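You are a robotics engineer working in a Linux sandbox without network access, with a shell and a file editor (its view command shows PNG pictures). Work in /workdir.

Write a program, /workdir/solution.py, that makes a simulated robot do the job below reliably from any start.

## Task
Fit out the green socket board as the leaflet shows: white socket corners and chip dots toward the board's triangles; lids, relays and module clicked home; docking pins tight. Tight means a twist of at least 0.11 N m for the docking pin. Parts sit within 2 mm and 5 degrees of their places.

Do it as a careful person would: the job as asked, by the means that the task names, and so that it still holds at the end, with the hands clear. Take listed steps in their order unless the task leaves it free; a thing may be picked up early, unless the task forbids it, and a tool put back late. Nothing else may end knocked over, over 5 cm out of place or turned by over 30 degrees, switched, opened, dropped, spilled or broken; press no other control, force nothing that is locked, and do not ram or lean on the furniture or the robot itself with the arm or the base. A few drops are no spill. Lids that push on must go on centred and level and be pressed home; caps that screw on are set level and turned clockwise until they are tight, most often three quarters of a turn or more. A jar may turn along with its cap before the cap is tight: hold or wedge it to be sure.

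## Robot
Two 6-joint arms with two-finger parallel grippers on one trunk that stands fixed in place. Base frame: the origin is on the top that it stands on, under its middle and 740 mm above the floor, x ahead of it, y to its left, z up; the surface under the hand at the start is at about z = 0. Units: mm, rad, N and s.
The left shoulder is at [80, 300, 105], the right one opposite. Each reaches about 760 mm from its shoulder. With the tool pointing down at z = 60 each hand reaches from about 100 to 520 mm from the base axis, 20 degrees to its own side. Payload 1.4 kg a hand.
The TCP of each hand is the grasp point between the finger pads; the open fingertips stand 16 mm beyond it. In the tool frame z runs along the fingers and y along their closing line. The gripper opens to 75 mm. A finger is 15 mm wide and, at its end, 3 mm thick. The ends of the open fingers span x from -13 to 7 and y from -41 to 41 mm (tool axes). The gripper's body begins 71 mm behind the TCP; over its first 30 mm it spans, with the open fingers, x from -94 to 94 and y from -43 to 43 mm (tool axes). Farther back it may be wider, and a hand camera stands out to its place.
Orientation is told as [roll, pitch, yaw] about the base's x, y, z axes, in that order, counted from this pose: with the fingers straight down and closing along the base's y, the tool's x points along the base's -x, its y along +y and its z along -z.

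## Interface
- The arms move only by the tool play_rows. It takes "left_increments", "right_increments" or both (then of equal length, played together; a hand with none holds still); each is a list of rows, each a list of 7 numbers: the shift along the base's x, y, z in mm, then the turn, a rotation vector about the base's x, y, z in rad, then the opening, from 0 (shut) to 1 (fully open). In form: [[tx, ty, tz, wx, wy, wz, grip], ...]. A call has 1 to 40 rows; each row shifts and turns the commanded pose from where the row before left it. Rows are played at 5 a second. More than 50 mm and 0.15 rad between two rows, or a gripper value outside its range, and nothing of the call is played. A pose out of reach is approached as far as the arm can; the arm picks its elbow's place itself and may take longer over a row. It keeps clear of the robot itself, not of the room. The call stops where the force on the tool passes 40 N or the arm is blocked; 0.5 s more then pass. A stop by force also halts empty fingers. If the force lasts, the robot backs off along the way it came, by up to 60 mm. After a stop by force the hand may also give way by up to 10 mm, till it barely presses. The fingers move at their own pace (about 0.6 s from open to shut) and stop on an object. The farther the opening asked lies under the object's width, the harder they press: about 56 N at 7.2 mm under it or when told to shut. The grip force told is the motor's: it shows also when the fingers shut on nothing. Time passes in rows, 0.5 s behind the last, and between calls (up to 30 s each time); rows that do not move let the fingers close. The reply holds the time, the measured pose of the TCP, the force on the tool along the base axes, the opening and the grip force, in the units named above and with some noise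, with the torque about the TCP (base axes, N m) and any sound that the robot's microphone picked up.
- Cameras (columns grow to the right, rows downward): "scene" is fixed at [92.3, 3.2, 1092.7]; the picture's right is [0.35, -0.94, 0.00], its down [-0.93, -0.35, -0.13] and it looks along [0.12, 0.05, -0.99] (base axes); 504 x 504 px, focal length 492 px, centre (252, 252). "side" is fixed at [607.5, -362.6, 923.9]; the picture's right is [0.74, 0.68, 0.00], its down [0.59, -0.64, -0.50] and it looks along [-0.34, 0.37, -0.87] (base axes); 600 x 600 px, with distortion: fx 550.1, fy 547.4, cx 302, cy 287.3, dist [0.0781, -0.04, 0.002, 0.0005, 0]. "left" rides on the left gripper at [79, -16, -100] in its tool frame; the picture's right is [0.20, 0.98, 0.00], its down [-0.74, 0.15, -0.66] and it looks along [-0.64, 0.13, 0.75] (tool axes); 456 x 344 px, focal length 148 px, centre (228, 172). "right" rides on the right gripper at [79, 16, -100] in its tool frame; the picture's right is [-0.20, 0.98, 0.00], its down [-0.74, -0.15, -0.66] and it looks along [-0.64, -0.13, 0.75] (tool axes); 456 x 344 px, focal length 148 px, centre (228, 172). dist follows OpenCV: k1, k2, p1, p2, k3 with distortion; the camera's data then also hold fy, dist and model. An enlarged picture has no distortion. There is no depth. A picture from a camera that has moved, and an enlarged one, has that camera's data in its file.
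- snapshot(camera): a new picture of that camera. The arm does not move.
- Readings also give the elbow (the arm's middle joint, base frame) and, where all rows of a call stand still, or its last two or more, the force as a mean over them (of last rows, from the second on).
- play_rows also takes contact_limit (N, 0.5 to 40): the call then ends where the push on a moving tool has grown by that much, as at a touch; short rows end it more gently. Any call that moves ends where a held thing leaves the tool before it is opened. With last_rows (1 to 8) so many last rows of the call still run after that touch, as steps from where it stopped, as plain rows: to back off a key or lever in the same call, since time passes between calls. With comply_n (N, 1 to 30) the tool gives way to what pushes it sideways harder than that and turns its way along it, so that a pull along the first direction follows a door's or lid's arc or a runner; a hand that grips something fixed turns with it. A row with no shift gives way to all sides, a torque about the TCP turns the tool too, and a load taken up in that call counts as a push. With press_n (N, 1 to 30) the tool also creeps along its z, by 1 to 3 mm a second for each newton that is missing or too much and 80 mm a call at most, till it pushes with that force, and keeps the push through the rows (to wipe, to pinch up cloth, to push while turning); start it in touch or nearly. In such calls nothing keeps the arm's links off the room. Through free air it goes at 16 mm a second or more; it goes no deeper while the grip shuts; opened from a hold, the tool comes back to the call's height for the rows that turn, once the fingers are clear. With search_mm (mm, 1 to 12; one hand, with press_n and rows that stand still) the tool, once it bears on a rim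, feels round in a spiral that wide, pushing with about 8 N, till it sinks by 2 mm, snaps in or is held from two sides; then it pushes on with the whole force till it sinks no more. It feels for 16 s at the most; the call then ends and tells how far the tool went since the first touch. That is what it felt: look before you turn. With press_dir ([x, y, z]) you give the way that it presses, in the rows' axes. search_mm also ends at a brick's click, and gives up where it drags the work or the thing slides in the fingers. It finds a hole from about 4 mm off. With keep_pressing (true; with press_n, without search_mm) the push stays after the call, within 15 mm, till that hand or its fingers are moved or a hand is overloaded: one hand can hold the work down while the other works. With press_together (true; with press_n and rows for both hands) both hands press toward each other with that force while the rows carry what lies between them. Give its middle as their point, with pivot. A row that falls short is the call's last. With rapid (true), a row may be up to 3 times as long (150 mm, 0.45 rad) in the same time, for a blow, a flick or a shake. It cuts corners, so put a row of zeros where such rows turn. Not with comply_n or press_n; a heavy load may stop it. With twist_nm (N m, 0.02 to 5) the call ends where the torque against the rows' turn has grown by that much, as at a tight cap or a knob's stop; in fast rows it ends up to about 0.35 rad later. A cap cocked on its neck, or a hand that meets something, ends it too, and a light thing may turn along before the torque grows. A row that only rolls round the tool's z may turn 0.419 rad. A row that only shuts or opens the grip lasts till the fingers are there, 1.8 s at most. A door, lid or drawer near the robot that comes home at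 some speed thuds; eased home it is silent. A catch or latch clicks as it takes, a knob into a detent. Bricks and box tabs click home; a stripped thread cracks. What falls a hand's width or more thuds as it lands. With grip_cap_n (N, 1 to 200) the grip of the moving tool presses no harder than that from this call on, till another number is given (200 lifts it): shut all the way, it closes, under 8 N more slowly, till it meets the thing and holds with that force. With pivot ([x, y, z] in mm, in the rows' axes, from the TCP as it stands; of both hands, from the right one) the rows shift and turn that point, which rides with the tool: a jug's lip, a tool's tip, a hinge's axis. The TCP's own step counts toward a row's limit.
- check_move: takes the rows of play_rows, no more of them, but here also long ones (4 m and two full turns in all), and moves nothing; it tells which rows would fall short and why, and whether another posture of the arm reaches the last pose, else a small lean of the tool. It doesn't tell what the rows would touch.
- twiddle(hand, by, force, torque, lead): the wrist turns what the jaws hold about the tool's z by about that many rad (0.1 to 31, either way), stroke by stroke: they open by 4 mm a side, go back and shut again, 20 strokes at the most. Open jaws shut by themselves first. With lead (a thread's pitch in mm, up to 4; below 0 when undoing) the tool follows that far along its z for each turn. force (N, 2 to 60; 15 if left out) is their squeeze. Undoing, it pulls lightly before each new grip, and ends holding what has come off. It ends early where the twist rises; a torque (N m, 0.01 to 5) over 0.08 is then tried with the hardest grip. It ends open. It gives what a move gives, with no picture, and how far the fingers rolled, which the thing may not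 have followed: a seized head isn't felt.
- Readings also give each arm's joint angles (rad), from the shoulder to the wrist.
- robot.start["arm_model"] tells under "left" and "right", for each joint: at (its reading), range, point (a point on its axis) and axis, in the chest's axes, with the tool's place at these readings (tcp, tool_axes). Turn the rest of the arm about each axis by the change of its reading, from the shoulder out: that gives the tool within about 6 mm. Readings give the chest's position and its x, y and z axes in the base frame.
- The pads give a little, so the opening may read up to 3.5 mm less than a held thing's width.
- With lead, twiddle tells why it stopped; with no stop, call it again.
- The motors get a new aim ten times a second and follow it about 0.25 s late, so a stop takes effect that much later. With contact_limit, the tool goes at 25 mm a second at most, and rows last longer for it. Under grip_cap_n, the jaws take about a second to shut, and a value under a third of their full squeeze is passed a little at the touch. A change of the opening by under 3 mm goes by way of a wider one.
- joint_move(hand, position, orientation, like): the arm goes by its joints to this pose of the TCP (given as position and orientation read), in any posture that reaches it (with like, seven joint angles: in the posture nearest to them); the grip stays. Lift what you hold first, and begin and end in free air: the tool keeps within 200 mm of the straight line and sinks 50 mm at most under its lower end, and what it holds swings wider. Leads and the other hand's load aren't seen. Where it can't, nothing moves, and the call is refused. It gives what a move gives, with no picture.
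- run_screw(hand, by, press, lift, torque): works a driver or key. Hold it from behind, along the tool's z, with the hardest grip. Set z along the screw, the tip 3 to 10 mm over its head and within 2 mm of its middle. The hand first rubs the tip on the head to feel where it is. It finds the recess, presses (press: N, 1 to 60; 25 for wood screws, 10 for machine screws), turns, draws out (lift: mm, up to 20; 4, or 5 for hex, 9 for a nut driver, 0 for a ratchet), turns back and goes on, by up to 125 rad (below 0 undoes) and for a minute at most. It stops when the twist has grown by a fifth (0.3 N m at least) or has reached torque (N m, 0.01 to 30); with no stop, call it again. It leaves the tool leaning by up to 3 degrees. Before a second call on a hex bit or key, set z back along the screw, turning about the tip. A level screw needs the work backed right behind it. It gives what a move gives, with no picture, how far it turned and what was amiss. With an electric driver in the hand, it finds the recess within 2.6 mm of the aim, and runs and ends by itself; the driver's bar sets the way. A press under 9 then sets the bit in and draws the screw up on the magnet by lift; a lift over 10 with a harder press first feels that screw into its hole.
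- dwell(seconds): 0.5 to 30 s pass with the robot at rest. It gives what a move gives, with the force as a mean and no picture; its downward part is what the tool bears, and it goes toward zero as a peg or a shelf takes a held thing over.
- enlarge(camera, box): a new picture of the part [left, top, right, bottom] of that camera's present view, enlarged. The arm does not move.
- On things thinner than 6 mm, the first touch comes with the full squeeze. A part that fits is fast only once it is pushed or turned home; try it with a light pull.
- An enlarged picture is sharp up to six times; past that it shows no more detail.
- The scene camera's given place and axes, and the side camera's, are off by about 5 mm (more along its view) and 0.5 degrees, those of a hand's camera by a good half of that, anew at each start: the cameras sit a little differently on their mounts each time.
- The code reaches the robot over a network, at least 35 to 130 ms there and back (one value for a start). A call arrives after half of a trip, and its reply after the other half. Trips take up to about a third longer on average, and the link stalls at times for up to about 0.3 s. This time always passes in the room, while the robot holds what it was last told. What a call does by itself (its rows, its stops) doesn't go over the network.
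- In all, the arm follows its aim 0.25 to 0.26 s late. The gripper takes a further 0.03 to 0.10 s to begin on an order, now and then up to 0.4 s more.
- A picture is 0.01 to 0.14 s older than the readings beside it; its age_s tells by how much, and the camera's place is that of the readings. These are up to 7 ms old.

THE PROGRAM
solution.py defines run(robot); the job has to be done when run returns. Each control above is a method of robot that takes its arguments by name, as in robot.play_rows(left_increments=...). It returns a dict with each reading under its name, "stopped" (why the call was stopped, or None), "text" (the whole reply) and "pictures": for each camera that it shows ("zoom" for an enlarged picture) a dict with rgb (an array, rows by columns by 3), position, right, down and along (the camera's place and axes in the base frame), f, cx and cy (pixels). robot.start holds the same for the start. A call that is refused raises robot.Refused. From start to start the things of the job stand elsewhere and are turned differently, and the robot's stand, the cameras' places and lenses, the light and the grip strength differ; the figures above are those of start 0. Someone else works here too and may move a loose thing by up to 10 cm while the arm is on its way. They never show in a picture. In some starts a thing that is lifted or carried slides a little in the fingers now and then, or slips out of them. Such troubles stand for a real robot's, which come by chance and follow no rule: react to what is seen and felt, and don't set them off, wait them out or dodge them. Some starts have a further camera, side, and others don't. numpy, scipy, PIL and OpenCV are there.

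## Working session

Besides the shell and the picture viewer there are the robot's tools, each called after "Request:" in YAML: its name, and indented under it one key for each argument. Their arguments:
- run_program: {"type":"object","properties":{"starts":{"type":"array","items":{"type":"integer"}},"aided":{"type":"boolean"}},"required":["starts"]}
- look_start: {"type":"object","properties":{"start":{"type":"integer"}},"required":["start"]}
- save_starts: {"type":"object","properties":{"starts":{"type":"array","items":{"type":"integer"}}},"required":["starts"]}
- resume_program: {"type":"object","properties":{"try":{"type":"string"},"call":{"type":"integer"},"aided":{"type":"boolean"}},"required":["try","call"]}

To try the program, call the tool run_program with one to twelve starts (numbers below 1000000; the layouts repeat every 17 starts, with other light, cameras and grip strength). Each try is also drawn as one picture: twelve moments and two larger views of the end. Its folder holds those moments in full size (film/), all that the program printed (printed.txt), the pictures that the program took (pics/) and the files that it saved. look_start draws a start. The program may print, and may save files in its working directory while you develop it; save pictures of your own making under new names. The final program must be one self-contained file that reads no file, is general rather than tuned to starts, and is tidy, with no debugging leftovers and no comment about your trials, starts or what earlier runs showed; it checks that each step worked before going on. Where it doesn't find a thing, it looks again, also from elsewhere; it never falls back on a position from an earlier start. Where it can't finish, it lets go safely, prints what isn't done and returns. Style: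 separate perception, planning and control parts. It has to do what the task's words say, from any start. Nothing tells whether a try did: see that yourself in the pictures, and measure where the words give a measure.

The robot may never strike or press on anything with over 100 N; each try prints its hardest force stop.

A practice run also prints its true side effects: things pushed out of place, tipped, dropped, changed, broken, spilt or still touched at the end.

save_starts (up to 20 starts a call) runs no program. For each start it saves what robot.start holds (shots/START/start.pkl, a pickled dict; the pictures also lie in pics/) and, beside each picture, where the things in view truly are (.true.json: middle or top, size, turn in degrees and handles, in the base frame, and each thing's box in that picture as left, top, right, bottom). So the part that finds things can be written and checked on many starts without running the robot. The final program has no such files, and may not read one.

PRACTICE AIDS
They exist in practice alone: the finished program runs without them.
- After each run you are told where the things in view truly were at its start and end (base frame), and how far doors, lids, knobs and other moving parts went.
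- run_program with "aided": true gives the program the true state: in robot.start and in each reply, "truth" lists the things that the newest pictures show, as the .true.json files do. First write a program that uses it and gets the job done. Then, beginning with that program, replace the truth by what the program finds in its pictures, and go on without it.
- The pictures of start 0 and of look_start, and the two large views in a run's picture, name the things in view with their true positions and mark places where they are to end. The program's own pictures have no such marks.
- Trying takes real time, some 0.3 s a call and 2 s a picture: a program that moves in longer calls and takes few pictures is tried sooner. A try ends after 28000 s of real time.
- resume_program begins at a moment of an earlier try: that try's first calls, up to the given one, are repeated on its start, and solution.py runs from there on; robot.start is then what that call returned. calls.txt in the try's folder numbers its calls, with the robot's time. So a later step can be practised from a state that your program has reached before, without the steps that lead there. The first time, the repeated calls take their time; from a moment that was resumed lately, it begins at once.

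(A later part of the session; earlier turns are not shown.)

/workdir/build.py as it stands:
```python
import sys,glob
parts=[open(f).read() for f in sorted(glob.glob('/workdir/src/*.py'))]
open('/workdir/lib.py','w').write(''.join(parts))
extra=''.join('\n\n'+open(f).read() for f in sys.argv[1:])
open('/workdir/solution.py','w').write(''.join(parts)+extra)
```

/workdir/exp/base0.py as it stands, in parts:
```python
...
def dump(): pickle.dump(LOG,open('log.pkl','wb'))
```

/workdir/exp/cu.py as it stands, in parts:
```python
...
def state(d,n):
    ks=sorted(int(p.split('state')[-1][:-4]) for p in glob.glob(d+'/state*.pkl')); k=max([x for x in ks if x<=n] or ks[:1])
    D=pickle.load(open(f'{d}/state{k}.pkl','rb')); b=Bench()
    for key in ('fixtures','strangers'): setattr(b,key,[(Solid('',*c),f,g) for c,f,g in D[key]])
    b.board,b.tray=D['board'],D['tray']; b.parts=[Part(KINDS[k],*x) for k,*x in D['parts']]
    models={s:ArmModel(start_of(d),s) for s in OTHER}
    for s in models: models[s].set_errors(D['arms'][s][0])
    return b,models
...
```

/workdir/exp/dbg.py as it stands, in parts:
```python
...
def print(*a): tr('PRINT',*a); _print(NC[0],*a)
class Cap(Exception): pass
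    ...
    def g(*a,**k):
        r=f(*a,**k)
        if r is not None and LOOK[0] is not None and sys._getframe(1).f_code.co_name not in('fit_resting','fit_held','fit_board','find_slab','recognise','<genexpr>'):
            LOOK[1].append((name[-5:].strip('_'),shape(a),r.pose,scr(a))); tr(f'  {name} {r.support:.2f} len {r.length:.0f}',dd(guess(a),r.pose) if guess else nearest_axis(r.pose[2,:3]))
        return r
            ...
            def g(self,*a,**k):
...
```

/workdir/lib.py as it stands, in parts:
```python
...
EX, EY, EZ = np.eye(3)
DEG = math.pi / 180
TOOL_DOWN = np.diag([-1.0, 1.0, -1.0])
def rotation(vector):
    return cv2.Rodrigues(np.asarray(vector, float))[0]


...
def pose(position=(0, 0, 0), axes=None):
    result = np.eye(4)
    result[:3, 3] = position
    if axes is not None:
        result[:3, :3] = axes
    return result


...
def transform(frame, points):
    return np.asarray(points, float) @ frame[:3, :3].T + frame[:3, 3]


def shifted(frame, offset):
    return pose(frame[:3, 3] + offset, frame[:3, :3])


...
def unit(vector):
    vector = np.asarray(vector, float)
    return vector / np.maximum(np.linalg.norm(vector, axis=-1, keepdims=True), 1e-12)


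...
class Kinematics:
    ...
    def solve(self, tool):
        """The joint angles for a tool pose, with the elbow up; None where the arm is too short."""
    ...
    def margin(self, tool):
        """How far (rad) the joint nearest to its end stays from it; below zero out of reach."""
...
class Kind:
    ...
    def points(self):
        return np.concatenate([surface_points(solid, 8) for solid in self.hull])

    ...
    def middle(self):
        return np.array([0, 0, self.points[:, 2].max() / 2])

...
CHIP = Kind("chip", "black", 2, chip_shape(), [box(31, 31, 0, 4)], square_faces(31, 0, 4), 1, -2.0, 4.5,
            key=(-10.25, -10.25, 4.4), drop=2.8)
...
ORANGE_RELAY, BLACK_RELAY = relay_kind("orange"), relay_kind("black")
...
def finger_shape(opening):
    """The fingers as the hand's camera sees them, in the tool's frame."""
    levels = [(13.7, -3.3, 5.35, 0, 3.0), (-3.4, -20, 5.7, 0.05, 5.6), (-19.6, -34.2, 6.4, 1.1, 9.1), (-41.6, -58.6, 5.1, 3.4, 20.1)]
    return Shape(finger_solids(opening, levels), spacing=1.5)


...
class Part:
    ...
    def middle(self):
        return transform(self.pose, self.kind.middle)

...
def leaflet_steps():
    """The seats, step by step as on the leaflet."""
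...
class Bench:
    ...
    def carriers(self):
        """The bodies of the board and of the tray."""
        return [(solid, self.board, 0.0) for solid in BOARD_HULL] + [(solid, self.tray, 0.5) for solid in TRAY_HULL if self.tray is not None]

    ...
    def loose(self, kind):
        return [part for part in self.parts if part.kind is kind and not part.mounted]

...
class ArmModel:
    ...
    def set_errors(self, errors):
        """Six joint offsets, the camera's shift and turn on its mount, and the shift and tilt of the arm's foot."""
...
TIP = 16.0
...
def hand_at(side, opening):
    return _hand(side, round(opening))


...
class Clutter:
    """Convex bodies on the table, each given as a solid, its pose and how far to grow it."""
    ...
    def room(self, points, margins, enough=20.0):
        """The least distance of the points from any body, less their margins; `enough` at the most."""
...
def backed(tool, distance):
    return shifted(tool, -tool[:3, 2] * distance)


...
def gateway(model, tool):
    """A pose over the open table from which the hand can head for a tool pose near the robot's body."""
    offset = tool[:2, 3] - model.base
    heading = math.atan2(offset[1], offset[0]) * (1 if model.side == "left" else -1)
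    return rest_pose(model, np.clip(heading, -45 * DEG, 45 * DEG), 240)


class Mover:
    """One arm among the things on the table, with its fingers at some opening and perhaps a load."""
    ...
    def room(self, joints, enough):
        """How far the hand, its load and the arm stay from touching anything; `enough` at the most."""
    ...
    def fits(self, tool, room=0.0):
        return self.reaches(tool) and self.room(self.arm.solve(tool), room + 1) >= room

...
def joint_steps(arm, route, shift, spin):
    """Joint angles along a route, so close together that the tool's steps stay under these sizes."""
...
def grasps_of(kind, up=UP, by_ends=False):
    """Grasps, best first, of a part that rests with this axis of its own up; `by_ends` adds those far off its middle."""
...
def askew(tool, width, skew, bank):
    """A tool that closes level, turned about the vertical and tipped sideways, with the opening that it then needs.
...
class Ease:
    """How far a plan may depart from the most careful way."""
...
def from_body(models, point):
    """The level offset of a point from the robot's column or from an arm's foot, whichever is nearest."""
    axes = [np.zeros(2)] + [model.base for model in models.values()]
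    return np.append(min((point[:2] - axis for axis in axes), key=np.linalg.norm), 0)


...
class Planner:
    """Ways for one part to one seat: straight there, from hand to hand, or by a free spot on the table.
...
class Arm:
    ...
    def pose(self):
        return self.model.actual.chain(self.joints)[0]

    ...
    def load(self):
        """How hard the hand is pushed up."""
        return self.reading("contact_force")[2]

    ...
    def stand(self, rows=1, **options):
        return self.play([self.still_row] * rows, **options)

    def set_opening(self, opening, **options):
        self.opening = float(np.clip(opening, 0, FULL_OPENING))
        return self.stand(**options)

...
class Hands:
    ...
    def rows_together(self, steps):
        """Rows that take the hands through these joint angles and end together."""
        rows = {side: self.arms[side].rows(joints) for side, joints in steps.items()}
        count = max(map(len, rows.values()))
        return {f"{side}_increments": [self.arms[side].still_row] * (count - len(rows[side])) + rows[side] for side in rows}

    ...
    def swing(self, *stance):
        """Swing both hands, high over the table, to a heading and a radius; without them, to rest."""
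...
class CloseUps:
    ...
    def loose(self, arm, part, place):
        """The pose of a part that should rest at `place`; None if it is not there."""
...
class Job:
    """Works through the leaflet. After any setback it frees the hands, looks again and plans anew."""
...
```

View /tmp/s.png

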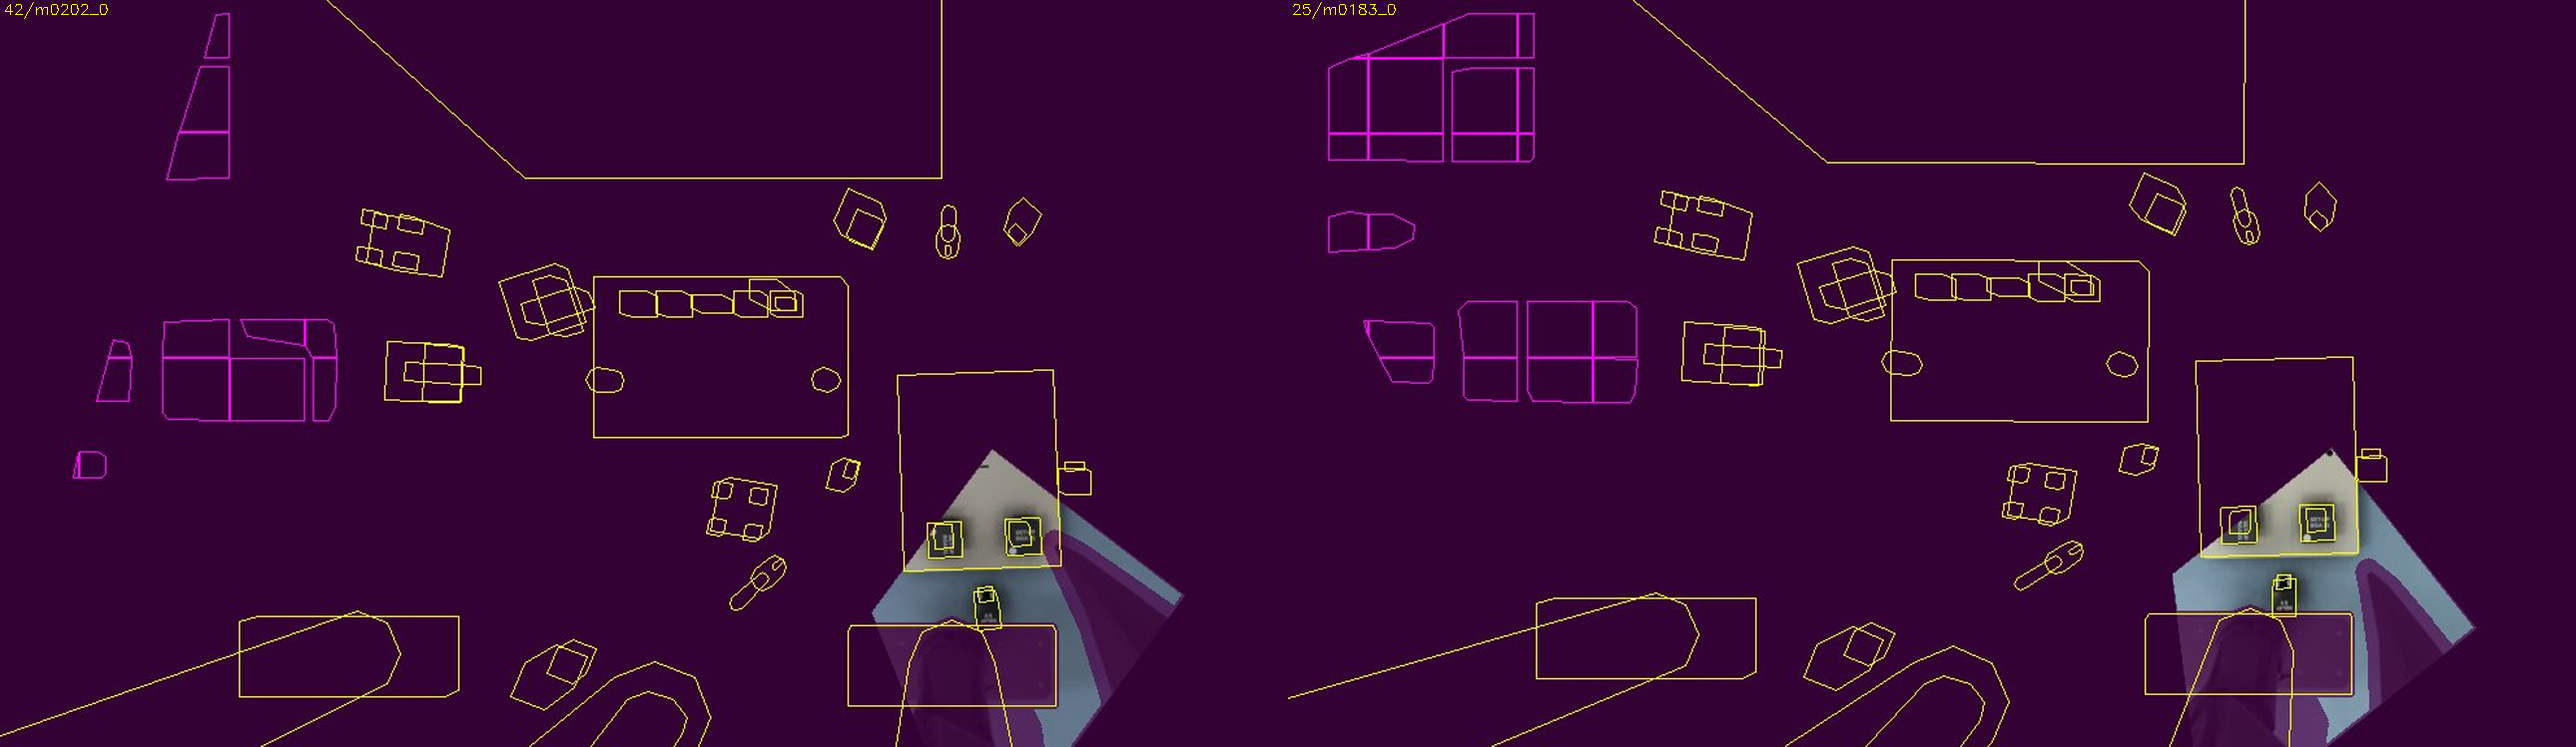

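```bash
cd /workdir && grep -v "_measure\|search_shape\|_sight\|fit_board\|track_held" runs/037_start25/trace.txt | awk '$1>=630 && $1<=660' | cut -c1-170; ls runs/037_start25 | grep "^o06\|^m06"; cat runs/037_start25/calls.txt | awk '$1>=640 && $1<=650' | cut -c1-200; ./py sh.py 037:25 3 1.0 'o0647*' 'm0661*' 2>&1 | tail -1; cat sh.py
```

```text
 630   refused {np.str_('right'): '[126 -348 28]'} 25.62
 632   refused {np.str_('right'): '[127 -342 28]'} 25.71
 634   refused {np.str_('right'): '[128 -357 34]'} 27.72
 636   refused {np.str_('right'): '[127 -357 35]'} 27.32
 638   refused {np.str_('right'): '[125 -340 36]'} 33.35
 640   refused {np.str_('right'): '[127 -355 34]'} 27.88
 642   allowed {np.str_('right'): '[128 -346 30]'} 29.74
 642   pick black relay[126 -339 16] Acc(right w16 gap7 lean24 at[126 -340 0] c0.0)
 647      fit_resting 0.04 len 588 [8.3 -7.3 0.0][0.0 0.0 -1.5]
 647      recognise 0.24 len 664 (0, 0, 1)
 647    SETBACK the black relay is not where it was
 647   SETBACK the black relay is not where it was
 647  SETBACK the black relay is not where it was
 647 PRINT Setback: the black relay is not where it was.
 647 attempt black relay tries 13 failed 0
 650  STATE 650 t 541.2 real 554 cpu 92
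m0661_0.jpg
o0647_sting.jpg
o0699_sting.jpg
640 532.6 s check_move
641 533.9 s play_rows
642 534.0 s check_move
643 534.8 s play_rows
644 534.8 s check_move
645 537.2 s play_rows
646 538.0 s play_rows
647 538.1 s enlarge
648 539.3 s play_rows
649 540.2 s play_rows
650 541.2 s play_rows
import sys,glob
from tools import *
n=int(sys.argv[1].split(':')[0]); d=sorted(glob.glob(f'runs/{n:03d}_start'+(sys.argv[1].split(':')[1] if ':' in sys.argv[1] else '*')))[0]
fs=[f for p in sys.argv[4:] for f in sorted(glob.glob(f'{d}/{p}'))]
sheet([np.array(Image.open(f).convert('RGB')) for f in fs],n=int(sys.argv[2]),scale=float(sys.argv[3]),labels=[f.split('/')[-1][:-4] for f in fs])
```

View /tmp/s.png

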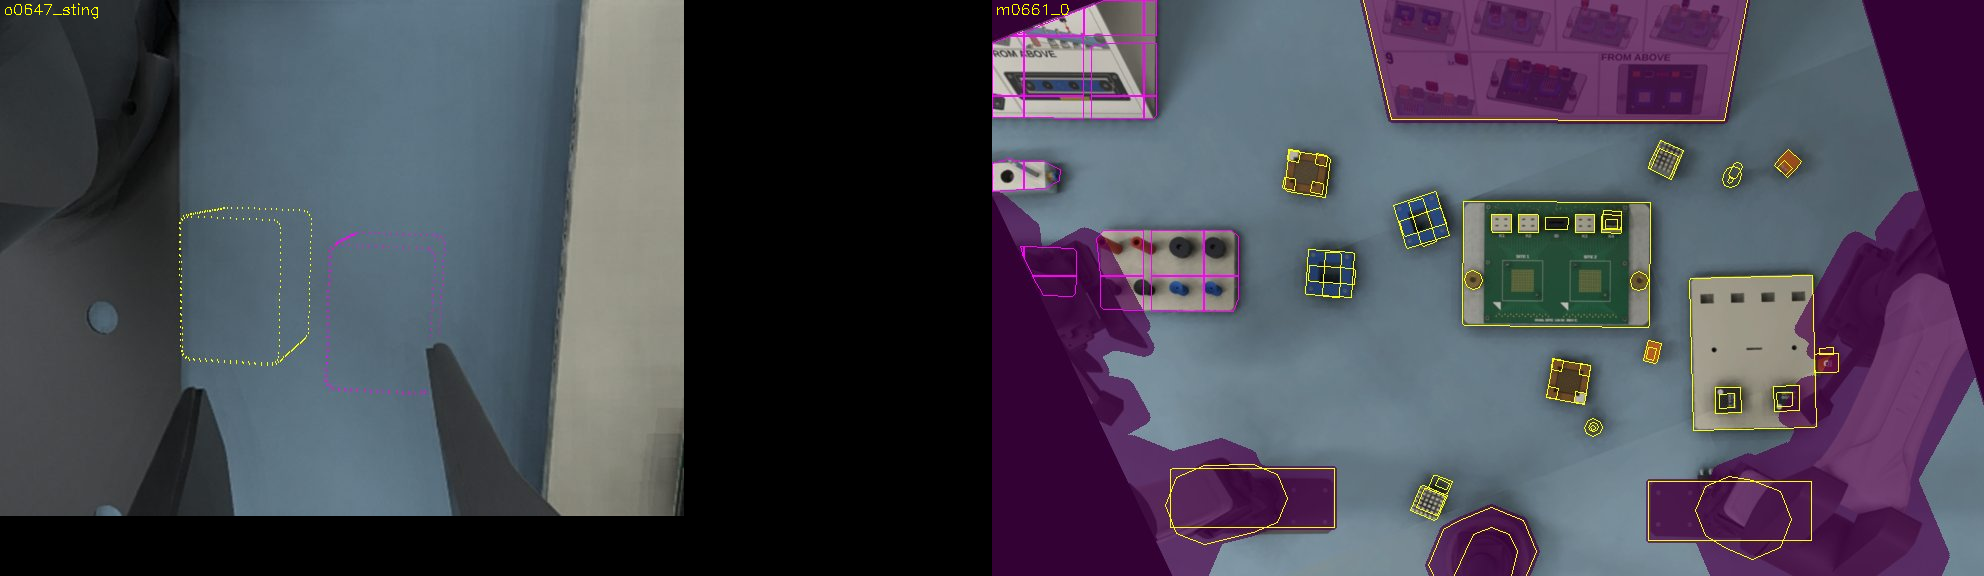

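```bash
cd /workdir && cat > exp/k10.py <<'EOF'
from cu import *
import time,collections
b,models=state('runs/037_start25',150)
b.parts=[p for p in b.parts if p.kind is not CHIP]
part=[p for p in b.loose(BLACK_RELAY) if p.middle[0]<200][0]; seat=leaflet_steps()[6][0]
print(part.middle,part.up,[m.foot for m in models.values()])
P=Planner(b,models,lambda *a:True,part,seat,Ease(1.5,False)); rng=np.random.default_rng(0)
groups={'robot':Clutter([(s,f,g-1.5) for s,f,g in b.fixtures]),'carriers':Clutter([(s,f,g-1.5) for s,f,g in b.carriers()]),'none':Clutter([])}
def why(side,tool,op):
    M=models[side]
    if M.actual.margin(tool)<0.04: return 'reach'
    for k in ('none','robot','carriers'):
        if not Mover(M,groups[k],op,tips_on_table=True).fits(tool): return k
    mv=Mover(M,P.clutters[side],op,tips_on_table=True)
    if not mv.fits(tool): return 'other'
    if not mv.fits(backed(tool,38)): return 'clear'
    return 'ok'
G=grasps_of(part.kind,part.up,True); C=collections.Counter(); top=16
for i in range(6000):
    side='right' if i%2 else 'left'; g=rng.choice(G); tool,op=askew(part.pose@g.tool,g.width,*rng.uniform(-1,1,2)*[30*DEG,22*DEG])
    tips=transform(tool,[(0,s*g.width/2,TIP) for s in (-1,1)])
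    C[side,g.width,'high' if tips[:,2].max()>top-4.5 else why(side,tool,op)]+=1
print(sorted(C.items()))
C=collections.Counter(); out=[]; tipc=finger_shape(0).corners; tipc=tipc[tipc[:,2]>10]
for mode,spot in (('top',part.middle*[1,1,0]+[0,0,17]),('side',part.middle*[1,1,0]+[0,17,4])):
  for i in range(6000):
    side='right' if i%2 else 'left'; axes=rotation(np.append(rng.uniform(-45,45,2)*DEG,0))@rotation(EZ*rng.uniform(-math.pi,math.pi))@TOOL_DOWN
    c=tipc@axes.T; tool=pose(spot-c[c[:,2].argmin()],axes); w=why(side,tool,0); C[mode,side,w]+=1
    if w=='ok': out.append((mode,side,tool))
print(sorted(C.items())); pickle.dump(out,open('exp/k10.pkl','wb'))
EOF
time ./py exp/k10.py
```

```text
[ 123.44969274 -340.30120977    8.03048901] (0, 1, 0) [array([ 75.89704109, 296.8696218 ,   0.        ]), array([  59.95605992, -304.55706541,    0.        ])]
[(('left', 22, 'high'), 1186), (('left', 22, 'reach'), 738), (('left', 31, 'high'), 733), (('left', 31, 'reach'), 331), (('left', 31, 'robot'), 12), (('right', 22, 'high'), 1221), (('right', 22, 'none'), 373), (('right', 22, 'reach'), 252), (('right', 22, 'robot'), 47), (('right', 31, 'high'), 754), (('right', 31, 'none'), 281), (('right', 31, 'reach'), 62), (('right', 31, 'robot'), 10)]
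[(('side', 'left', 'carriers'), 4), (('side', 'left', 'none'), 89), (('side', 'left', 'other'), 2), (('side', 'left', 'reach'), 2729), (('side', 'left', 'robot'), 176), (('side', 'right', 'carriers'), 59), (('side', 'right', 'none'), 1966), (('side', 'right', 'ok'), 14), (('side', 'right', 'reach'), 917), (('side', 'right', 'robot'), 44), (('top', 'left', 'none'), 34), (('top', 'left', 'other'), 1), (('top', 'left', 'reach'), 2813), (('top', 'left', 'robot'), 152), (('top', 'right', 'carriers'), 42), (('top', 'right', 'clear'), 52), (('top', 'right', 'none'), 1870), (('top', 'right', 'ok'), 75), (('top', 'right', 'reach'), 936), (('top', 'right', 'robot'), 25)]
real	0m5.889s
user	0m5.827s
sys	0m0.052s
```

```bash
cd /workdir && cat >> exp/k10.py <<'EOF'
def rooms(side,tool,op):
    M=models[side]; h=hand_at(side,op); Q=transform(tool,h.points)
    own=Mover(M,groups['none'],op,tips_on_table=True).room(M.actual.solve(tool),20)
    return P.clutters[side].room(Q,h.margins,20),(Q[:,2]-h.margins)[h.points[:,2]<-4].min(),own
out=[]; C=collections.Counter()
for i in range(40000):
    side='right'; g=rng.choice(G); sk,bk=rng.uniform(-1,1,2)*[30*DEG,22*DEG]*rng.uniform(0,1); tool,op=askew(part.pose@g.tool,g.width,sk,bk)
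    tips=transform(tool,[(0,s*g.width/2,TIP) for s in (-1,1)])
    if tips[:,2].max()>top-4.5 or min(models[side].actual.margin(t) for t in (tool,backed(tool,38)))<0.04: continue
    r=rooms(side,tool,op)
    if r[0]<0 or r[1]<0: continue
    out.append(('grasp',side,tool,op,g.width,sk,bk,r))
    if len(out)>=250: break
n=len(out); print(i,n,np.percentile([o[-1][2] for o in out],[0,10,50,90,100]))
for i in range(6000):
    side='right'; axes=rotation(np.append(rng.uniform(-45,45,2)*DEG,0))@rotation(EZ*rng.uniform(-math.pi,math.pi))@TOOL_DOWN
    c=tipc@axes.T; tool=pose(part.middle*[1,1,0]+[0,0,17]-c[c[:,2].argmin()],axes)
    if min(models[side].actual.margin(t) for t in (tool,backed(tool,38)))<0.04: continue
    r=rooms(side,tool,0)
    if r[0]<0 or r[1]<0 or r[2]<-20: continue
    out.append(('top',side,tool,0,0,0,0,r))
    if len(out)>=n+120: break
print(i,len(out)); pickle.dump((out,{s:m.errors for s,m in models.items()}),open('exp/k10.pkl','wb'))
EOF
./py exp/k10.py | tail -2; cat > exp/k11.py <<'EOF'
import pickle
def run(robot):
    job=Job(robot); H=job.hands; H.swing(); res=[]
    out,E=pickle.load(open('/workdir/exp/k10.pkl','rb'))
    for s in E: H.models[s].set_errors(E[s])
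    for o in sorted(out,key=lambda o:o[3]):
        side,tool,op=o[1:4]; arm=H.arms[side]; M=arm.model
        if abs(arm.opening-op)>1.5: arm.set_opening(op+1.4*(op>0)); arm.stand(2)
        inw=-unit(from_body(H.models,tool[:3,3])); lee=-1; txt=''
        for L in (0,3,6):
            route=[arm.joints]+[M.actual.solve(t) for t in (gateway(M,tool),backed(tool,38),tool,shifted(tool,inw*L))]
            if route[-1] is None: break
            r=robot.check_move(**H.rows_together({side:joint_steps(M.nominal,route,110.,.45)})); txt=r.get(side+' hand would fall short')
            if txt: break
            lee=L
        res.append((*o,lee,txt,arm.width))
    pickle.dump(res,open('probe.pkl','wb'))
EOF
python3 build.py exp/k11.py
```

```text
35295 250 [-17.61059714 -11.78720948  -3.37016003   5.08008887  13.17519104]
1988 370
```

Request:
run_program:
  starts: [25]

```text
start 25: the program ran to its end; ended at 57 s after 589 calls; force stops 0; side effects: none; picture: runs/038_start25/film.png
truly, at the start (base frame, mm): test socket middle [218.0, -96.0, 8.0], turned -9.0 degrees; set-up chip middle [196.0, -294.0, 23.0], turned -178.0 degrees; heat sink middle [494.0, -215.0, 14.0], turned 156.0 degrees; test socket middle [478.0, 234.0, 8.0], turned 172.0 degrees; set-up chip middle [198.0, -366.0, 23.0], turned -88.0 degrees; heat sink middle [66.0, 76.0, 14.0], turned -22.0 degrees; socket lid middle [418.0, 89.0, 9.0], turned 18.0 degrees; docking pin middle [161.0, -127.0, 26.0], turned -175.0 degrees; socket lid middle [351.0, 203.0, 9.0], turned -93.0 degrees; docking pin middle [475.0, -298.0, 26.0], turned 179.0 degrees; plug-in relay middle [255.0, -200.0, 16.0], turned -12.0 degrees; plug-in relay middle [217.0, -188.0, 16.0], turned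 -88.0 degrees; plug-in relay middle [491.0, -367.0, 16.0], turned 44.0 degrees; plug-in relay middle [124.0, -335.0, 8.0], turned 93.0 degrees; memory module middle [248.0, -419.0, 6.0], turned -90.0 degrees; thumb nut middle [381.0, 345.0, 17.0], turned -90.0 degrees
truly, at the end (base frame, mm): test socket middle [218.0, -96.0, 8.0], turned -9.0 degrees; set-up chip middle [196.0, -294.0, 23.0], turned -178.0 degrees; heat sink middle [494.0, -215.0, 14.0], turned 156.0 degrees; test socket middle [478.0, 234.0, 8.0], turned 172.0 degrees; set-up chip middle [198.0, -366.0, 23.0], turned -88.0 degrees; heat sink middle [66.0, 76.0, 14.0], turned -22.0 degrees; socket lid middle [418.0, 89.0, 9.0], turned 18.0 degrees; docking pin middle [161.0, -127.0, 26.0], turned -175.0 degrees; socket lid middle [351.0, 203.0, 9.0], turned -93.0 degrees; docking pin middle [475.0, -298.0, 26.0], turned 179.0 degrees; plug-in relay middle [255.0, -200.0, 16.0], turned -12.0 degrees; plug-in relay middle [217.0, -188.0, 16.0], turned -88.0 degrees; plug-in relay middle [491.0, -367.0, 16.0], turned 44.0 degrees; plug-in relay middle [124.0, -335.0, 8.0], turned 93.0 degrees; memory module middle [248.0, -419.0, 6.0], turned -90.0 degrees; suction cup middle [329.0, 387.0, 21.0], turned -90.0 degrees
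```

```bash
cd /workdir && cat > exp/k12.py <<'EOF'
from tools import *
res=pickle.load(open('runs/038_start25/probe.pkl','rb'))
for mode in ('grasp','top'):
    R=[r for r in res if r[0]==mode]; print(mode,len(R),[sum(r[8]>=l for r in R) for l in (0,3,6)])
    for r in sorted(R,key=lambda r:-r[7][2]):
        if r[8]>=(0 if mode=='grasp' else 3): t=r[2]; print('  ',np.round(t[:3,3]),'z',np.round(t[:3,2],2),'x',np.round(t[:3,0],2),'op %.0f w %d sk %.0f bk %.0f'%(r[3],r[4],r[5]/DEG,r[6]/DEG),np.round(r[7]),r[8])
EOF
./py exp/k12.py | cut -c1-160 | head -90
```

```text
grasp 250 [0, 0, 0]
top 120 [105, 101, 92]
   [ 127. -341.   31.] z [-0.53  0.04 -0.85] x [-0.57  0.72  0.4 ] op 0 w 0 sk 0 bk 0 [ 2. 17. 16.] 6
   [ 128. -338.   30.] z [-0.6  -0.15 -0.79] x [-0.56  0.78  0.28] op 0 w 0 sk 0 bk 0 [ 3. 14. 14.] 6
   [ 126. -345.   31.] z [-0.39  0.46 -0.8 ] x [-0.92 -0.21  0.33] op 0 w 0 sk 0 bk 0 [ 2. 14. 12.] 6
   [ 127. -337.   30.] z [-0.56 -0.28 -0.78] x [-0.74  0.59  0.31] op 0 w 0 sk 0 bk 0 [ 2. 12. 12.] 6
   [ 126. -339.   31.] z [-0.49 -0.03 -0.87] x [-0.54  0.8   0.27] op 0 w 0 sk 0 bk 0 [11. 24. 11.] 6
   [ 129. -339.   30.] z [-0.65  0.05 -0.76] x [-0.22  0.94  0.26] op 0 w 0 sk 0 bk 0 [ 2. 11. 11.] 6
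   [ 130. -338.   30.] z [-0.68 -0.03 -0.73] x [-0.27  0.94  0.22] op 0 w 0 sk 0 bk 0 [ 1. 10. 10.] 6
   [ 128. -338.   30.] z [-0.6  -0.09 -0.8 ] x [-0.46  0.85  0.25] op 0 w 0 sk 0 bk 0 [ 8. 18. 10.] 6
   [ 125. -338.   31.] z [-0.43 -0.15 -0.89] x [-0.72  0.66  0.23] op 0 w 0 sk 0 bk 0 [ 7. 25. 10.] 6
   [ 126. -346.   30.] z [-0.42  0.5  -0.76] x [-0.9  -0.34  0.27] op 0 w 0 sk 0 bk 0 [ 2. 11. 10.] 6
   [ 125. -347.   30.] z [-0.35  0.57 -0.75] x [-0.93 -0.29  0.22] op 0 w 0 sk 0 bk 0 [ 3. 13.  9.] 6
   [ 124. -343.   31.] z [-0.31  0.26 -0.91] x [-0.41  0.83  0.38] op 0 w 0 sk 0 bk 0 [ 9. 23.  9.] 6
   [ 128. -337.   30.] z [-0.58 -0.13 -0.8 ] x [-0.5   0.84  0.22] op 0 w 0 sk 0 bk 0 [ 8. 20.  9.] 6
   [ 127. -341.   31.] z [-0.52  0.2  -0.83] x [-0.83 -0.35  0.44] op 0 w 0 sk 0 bk 0 [ 3. 12.  9.] 6
   [ 123. -345.   30.] z [-0.25  0.49 -0.83] x [-0.26  0.8   0.55] op 0 w 0 sk 0 bk 0 [5. 8. 8.] 6
   [ 124. -345.   31.] z [-0.29  0.48 -0.83] x [-0.08  0.85  0.52] op 0 w 0 sk 0 bk 0 [7. 8. 8.] 6
   [ 129. -342.   30.] z [-0.57  0.31 -0.76] x [0.1  0.95 0.31] op 0 w 0 sk 0 bk 0 [5. 9. 7.] 6
   [ 126. -338.   31.] z [-0.45 -0.2  -0.87] x [-0.77  0.57  0.27] op 0 w 0 sk 0 bk 0 [ 4. 24.  7.] 6
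   [ 129. -339.   30.] z [-0.64  0.04 -0.77] x [-0.21  0.95  0.22] op 0 w 0 sk 0 bk 0 [ 3. 16.  7.] 6
   [ 126. -344.   31.] z [-0.43  0.39 -0.81] x [-0.15  0.86  0.49] op 0 w 0 sk 0 bk 0 [4. 7. 7.] 6
   [ 129. -343.   30.] z [-0.54  0.4  -0.74] x [0.28 0.91 0.3 ] op 0 w 0 sk 0 bk 0 [7. 6. 6.] 6
   [ 125. -339.   31.] z [-0.43 -0.14 -0.89] x [-0.74  0.62  0.26] op 0 w 0 sk 0 bk 0 [ 3. 24.  6.] 6
   [ 124. -345.   30.] z [-0.29  0.49 -0.82] x [-0.25  0.79  0.56] op 0 w 0 sk 0 bk 0 [3. 6. 6.] 6
   [ 125. -345.   31.] z [-0.42  0.4  -0.82] x [-0.35  0.76  0.55] op 0 w 0 sk 0 bk 0 [0. 5. 5.] 6
   [ 128. -344.   30.] z [-0.56  0.3  -0.77] x [-0.73 -0.63  0.28] op 0 w 0 sk 0 bk 0 [ 2. 12.  4.] 6
   [ 128. -336.   30.] z [-0.59 -0.19 -0.79] x [-0.49  0.86  0.15] op 0 w 0 sk 0 bk 0 [11. 23.  4.] 6
   [ 121. -346.   30.] z [-0.03  0.59 -0.81] x [-0.04  0.8   0.59] op 0 w 0 sk 0 bk 0 [11.  4.  4.] 3
   [ 130. -339.   30.] z [-0.65  0.11 -0.75] x [0.02 0.99 0.13] op 0 w 0 sk 0 bk 0 [ 7. 20.  4.] 6
   [ 127. -335.   30.] z [-0.55 -0.35 -0.76] x [-0.62  0.78  0.1 ] op 0 w 0 sk 0 bk 0 [ 8. 23.  3.] 6
   [ 126. -345.   30.] z [-0.01  0.58 -0.82] x [-0.16  0.81  0.57] op 0 w 0 sk 0 bk 0 [9. 5. 3.] 6
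   [ 121. -344.   31.] z [-0.08  0.47 -0.88] x [-0.14  0.87  0.48] op 0 w 0 sk 0 bk 0 [ 7. 19.  3.] 6
   [ 131. -337.   29.] z [-0.3  -0.59 -0.75] x [-0.87  0.49 -0.04] op 0 w 0 sk 0 bk 0 [11. 28.  2.] 6
   [ 128. -344.   30.] z [-0.6   0.21 -0.77] x [-0.58 -0.78  0.24] op 0 w 0 sk 0 bk 0 [ 5. 14.  2.] 6
   [ 127. -344.   30.] z [-0.46  0.43 -0.78] x [-0.11  0.84  0.53] op 0 w 0 sk 0 bk 0 [2. 1. 1.] 6
   [ 128. -345.   30.] z [-0.56  0.27 -0.78] x [-0.63 -0.75  0.2 ] op 0 w 0 sk 0 bk 0 [ 7. 19.  1.] 6
   [ 130. -342.   31.] z [-0.34 -0.31 -0.89] x [-0.67  0.74 -0.  ] op 0 w 0 sk 0 bk 0 [12. 30.  1.] 6
   [ 130. -336.   30.] z [-0.2  -0.6  -0.77] x [-0.92  0.38 -0.05] op 0 w 0 sk 0 bk 0 [10. 29.  0.] 6
   [ 128. -338.   30.] z [-0.57 -0.03 -0.82] x [-0.28  0.95  0.16] op 0 w 0 sk 0 bk 0 [11. 25. -0.] 6
   [ 122. -342.   31.] z [-0.18  0.31 -0.93] x [-0.25  0.9   0.35] op 0 w 0 sk 0 bk 0 [ 7. 24. -1.] 6
   [ 129. -341.   30.] z [-0.52  0.3  -0.8 ] x [0.33 0.93 0.14] op 0 w 0 sk 0 bk 0 [14. 25. -1.] 6
   [ 126. -343.   31.] z [-0.03  0.42 -0.91] x [-0.15  0.89  0.42] op 0 w 0 sk 0 bk 0 [ 2. 22. -1.] 6
   [ 125. -333.   29.] z [-0.4  -0.53 -0.75] x [-0.81  0.59  0.02] op 0 w 0 sk 0 bk 0 [ 9. 26. -2.] 6
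   [ 124. -333.   30.] z [-0.3  -0.55 -0.78] x [-0.89  0.46  0.02] op 0 w 0 sk 0 bk 0 [12. 27. -2.] 6
   [ 123. -345.   30.] z [-0.18  0.52 -0.83] x [-0.98 -0.14  0.13] op 0 w 0 sk 0 bk 0 [16. 26. -2.] 6
   [ 123. -335.   30.] z [-0.29 -0.46 -0.84] x [-0.87  0.49  0.03] op 0 w 0 sk 0 bk 0 [10. 28. -2.] 6
   [ 127. -344.   30.] z [-0.54  0.25 -0.8 ] x [-0.62 -0.77  0.18] op 0 w 0 sk 0 bk 0 [11. 23. -2.] 6
   [ 124. -345.   31.] z [-0.21  0.55 -0.81] x [0.19 0.83 0.52] op 0 w 0 sk 0 bk 0 [14.  5. -3.] 6
   [ 129. -342.   31.] z [-0.28 -0.3  -0.91] x [-0.67  0.74 -0.05] op 0 w 0 sk 0 bk 0 [ 7. 32. -3.] 6
   [ 131. -335.   29.] z [-0.29 -0.68 -0.67] x [-0.87  0.48 -0.11] op 0 w 0 sk 0 bk 0 [ 6. 20. -4.] 6
   [ 124. -335.   30.] z [-0.34 -0.38 -0.86] x [-0.77  0.64  0.03] op 0 w 0 sk 0 bk 0 [10. 29. -4.] 6
   [ 126. -345.   30.] z [-0.28  0.57 -0.77] x [0.4  0.8  0.44] op 0 w 0 sk 0 bk 0 [13.  5. -4.] 6
   [ 132. -337.   29.] z [-0.41 -0.61 -0.68] x [-0.76  0.64 -0.12] op 0 w 0 sk 0 bk 0 [ 4. 22. -5.] 6
   [ 130. -340.   31.] z [-0.32 -0.43 -0.84] x [-0.71  0.7  -0.09] op 0 w 0 sk 0 bk 0 [ 9. 31. -5.] 6
   [ 126. -344.   31.] z [-0.48  0.29 -0.83] x [-0.77 -0.6   0.23] op 0 w 0 sk 0 bk 0 [11. 24. -5.] 6
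   [ 121. -345.   31.] z [-0.05  0.52 -0.86] x [0.04 0.86 0.51] op 0 w 0 sk 0 bk 0 [11. 13. -5.] 3
   [ 119. -345.   30.] z [ 0.1   0.59 -0.8 ] x [-0.98  0.2   0.02] op 0 w 0 sk 0 bk 0 [12. 28. -5.] 3
   [ 129. -339.   30.] z [-0.57  0.14 -0.81] x [0.2  0.98 0.03] op 0 w 0 sk 0 bk 0 [16. 28. -5.] 6
   [ 124. -345.   31.] z [-0.2   0.58 -0.79] x [0.28 0.81 0.52] op 0 w 0 sk 0 bk 0 [13.  4. -5.] 6
   [ 131. -337.   29.] z [-0.41 -0.58 -0.7 ] x [-0.73  0.67 -0.13] op 0 w 0 sk 0 bk 0 [ 6. 24. -5.] 6
   [ 129. -337.   30.] z [-0.6  -0.01 -0.8 ] x [-0.06  1.    0.03] op 0 w 0 sk 0 bk 0 [15. 27. -5.] 6
   [ 131. -339.   30.] z [-0.44 -0.46 -0.77] x [-0.63  0.77 -0.1 ] op 0 w 0 sk 0 bk 0 [12. 29. -6.] 6
   [ 131. -340.   30.] z [-0.43 -0.44 -0.79] x [-0.63  0.77 -0.09] op 0 w 0 sk 0 bk 0 [12. 30. -6.] 6
   [ 127. -345.   30.] z [-0.53  0.17 -0.83] x [-0.39 -0.92  0.06] op 0 w 0 sk 0 bk 0 [15. 27. -6.] 6
   [ 128. -343.   31.] z [-0.31 -0.22 -0.93] x [-0.54  0.84 -0.02] op 0 w 0 sk 0 bk 0 [ 6. 32. -6.] 6
   [ 126. -346.   31.] z [-0.52  0.15 -0.84] x [ 0.41  0.91 -0.09] op 0 w 0 sk 0 bk 0 [13. 31. -6.] 6
   [ 128. -341.   31.] z [-0.45  0.32 -0.83] x [0.37 0.92 0.15] op 0 w 0 sk 0 bk 0 [13. 25. -7.] 6
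   [ 125. -342.   31.] z [-0.35  0.29 -0.89] x [-0.03  0.95  0.32] op 0 w 0 sk 0 bk 0 [13. 23. -7.] 6
   [ 125. -340.   31.] z [-0.35  0.18 -0.92] x [-0.19  0.95  0.26] op 0 w 0 sk 0 bk 0 [12. 25. -8.] 6
   [ 130. -338.   30.] z [-0.49  0.23 -0.84] x [-0.41 -0.91 -0.02] op 0 w 0 sk 0 bk 0 [13. 30. -8.] 6
   [ 131. -340.   30.] z [-0.39  0.38 -0.84] x [-0.69 -0.72 -0.  ] op 0 w 0 sk 0 bk 0 [13. 29. -8.] 6
   [ 123. -344.   31.] z [-0.27  0.37 -0.89] x [-0.94 -0.28  0.17] op 0 w 0 sk 0 bk 0 [12. 26. -8.] 6
   [ 128. -344.   30.] z [-0.22  0.55 -0.8 ] x [-0.47  0.66  0.58] op 0 w 0 sk 0 bk 0 [ 1.  2. -8.] 3
   [ 127. -345.   30.] z [-0.18  0.58 -0.79] x [-0.44  0.67  0.59] op 0 w 0 sk 0 bk 0 [ 2.  0. -8.] 3
   [ 127. -344.   31.] z [-0.52  0.14 -0.84] x [-0.49 -0.86  0.15] op 0 w 0 sk 0 bk 0 [11. 26. -9.] 6
   [ 128. -343.   31.] z [-0.32 -0.26 -0.91] x [-0.53  0.85 -0.05] op 0 w 0 sk 0 bk 0 [ 4. 32. -9.] 6
   [ 128. -345.   31.] z [-0.57  0.   -0.82] x [ 0.19  0.97 -0.13] op 0 w 0 sk 0 bk 0 [12. 31. -9.] 6
   [ 130. -336.   30.] z [-0.29 -0.64 -0.71] x [-0.81  0.56 -0.17] op 0 w 0 sk 0 bk 0 [ 6. 26. -9.] 6
   [ 126. -345.   31.] z [-0.49  0.09 -0.87] x [ 0.46  0.87 -0.17] op 0 w 0 sk 0 bk 0 [ 6. 32. -9.] 6
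   [ 128. -342.   31.] z [-0.38  0.38 -0.84] x [0.43 0.88 0.2 ] op 0 w 0 sk 0 bk 0 [ 9. 25. -9.] 6
   [ 128. -341.   31.] z [-0.58 -0.08 -0.81] x [-0.27 -0.92  0.28] op 0 w 0 sk 0 bk 0 [ 7. 18. -9.] 6
   [ 130. -343.   30.] z [-0.53 -0.19 -0.82] x [-0.24  0.97 -0.07] op 0 w 0 sk 0 bk 0 [ 11.  31. -10.] 6
   [ 129. -342.   30.] z [-0.6  -0.13 -0.79] x [ 0.06 -0.99  0.12] op 0 w 0 sk 0 bk 0 [  6.  25. -10.] 6
   [ 128. -345.   30.] z [-0.    0.59 -0.81] x [-0.98 -0.14 -0.1 ] op 0 w 0 sk 0 bk 0 [ 10.  30. -10.] 6
   [ 125. -336.   31.] z [-0.37 -0.17 -0.91] x [-0.5   0.86  0.04] op 0 w 0 sk 0 bk 0 [  4.  30. -10.] 3
   [ 128. -341.   31.] z [-0.57 -0.1  -0.82] x [-0.19 -0.95  0.24] op 0 w 0 sk 0 bk 0 [  8.  22. -11.] 6
   [ 126. -344.   31.] z [-0.48  0.15 -0.86] x [-0.51 -0.85  0.13] op 0 w 0 sk 0 bk 0 [  8.  26. -12.] 6
   [ 130. -337.   30.] z [-0.32 -0.58 -0.75] x [-0.73  0.65 -0.19] op 0 w 0 sk 0 bk 0 [  5.  29. -12.] 6
   [ 127. -336.   30.] z [-0.53 -0.13 -0.84] x [-0.27  0.96  0.02] op 0 w 0 sk 0 bk 0 [  9.  29. -12.] 6
```

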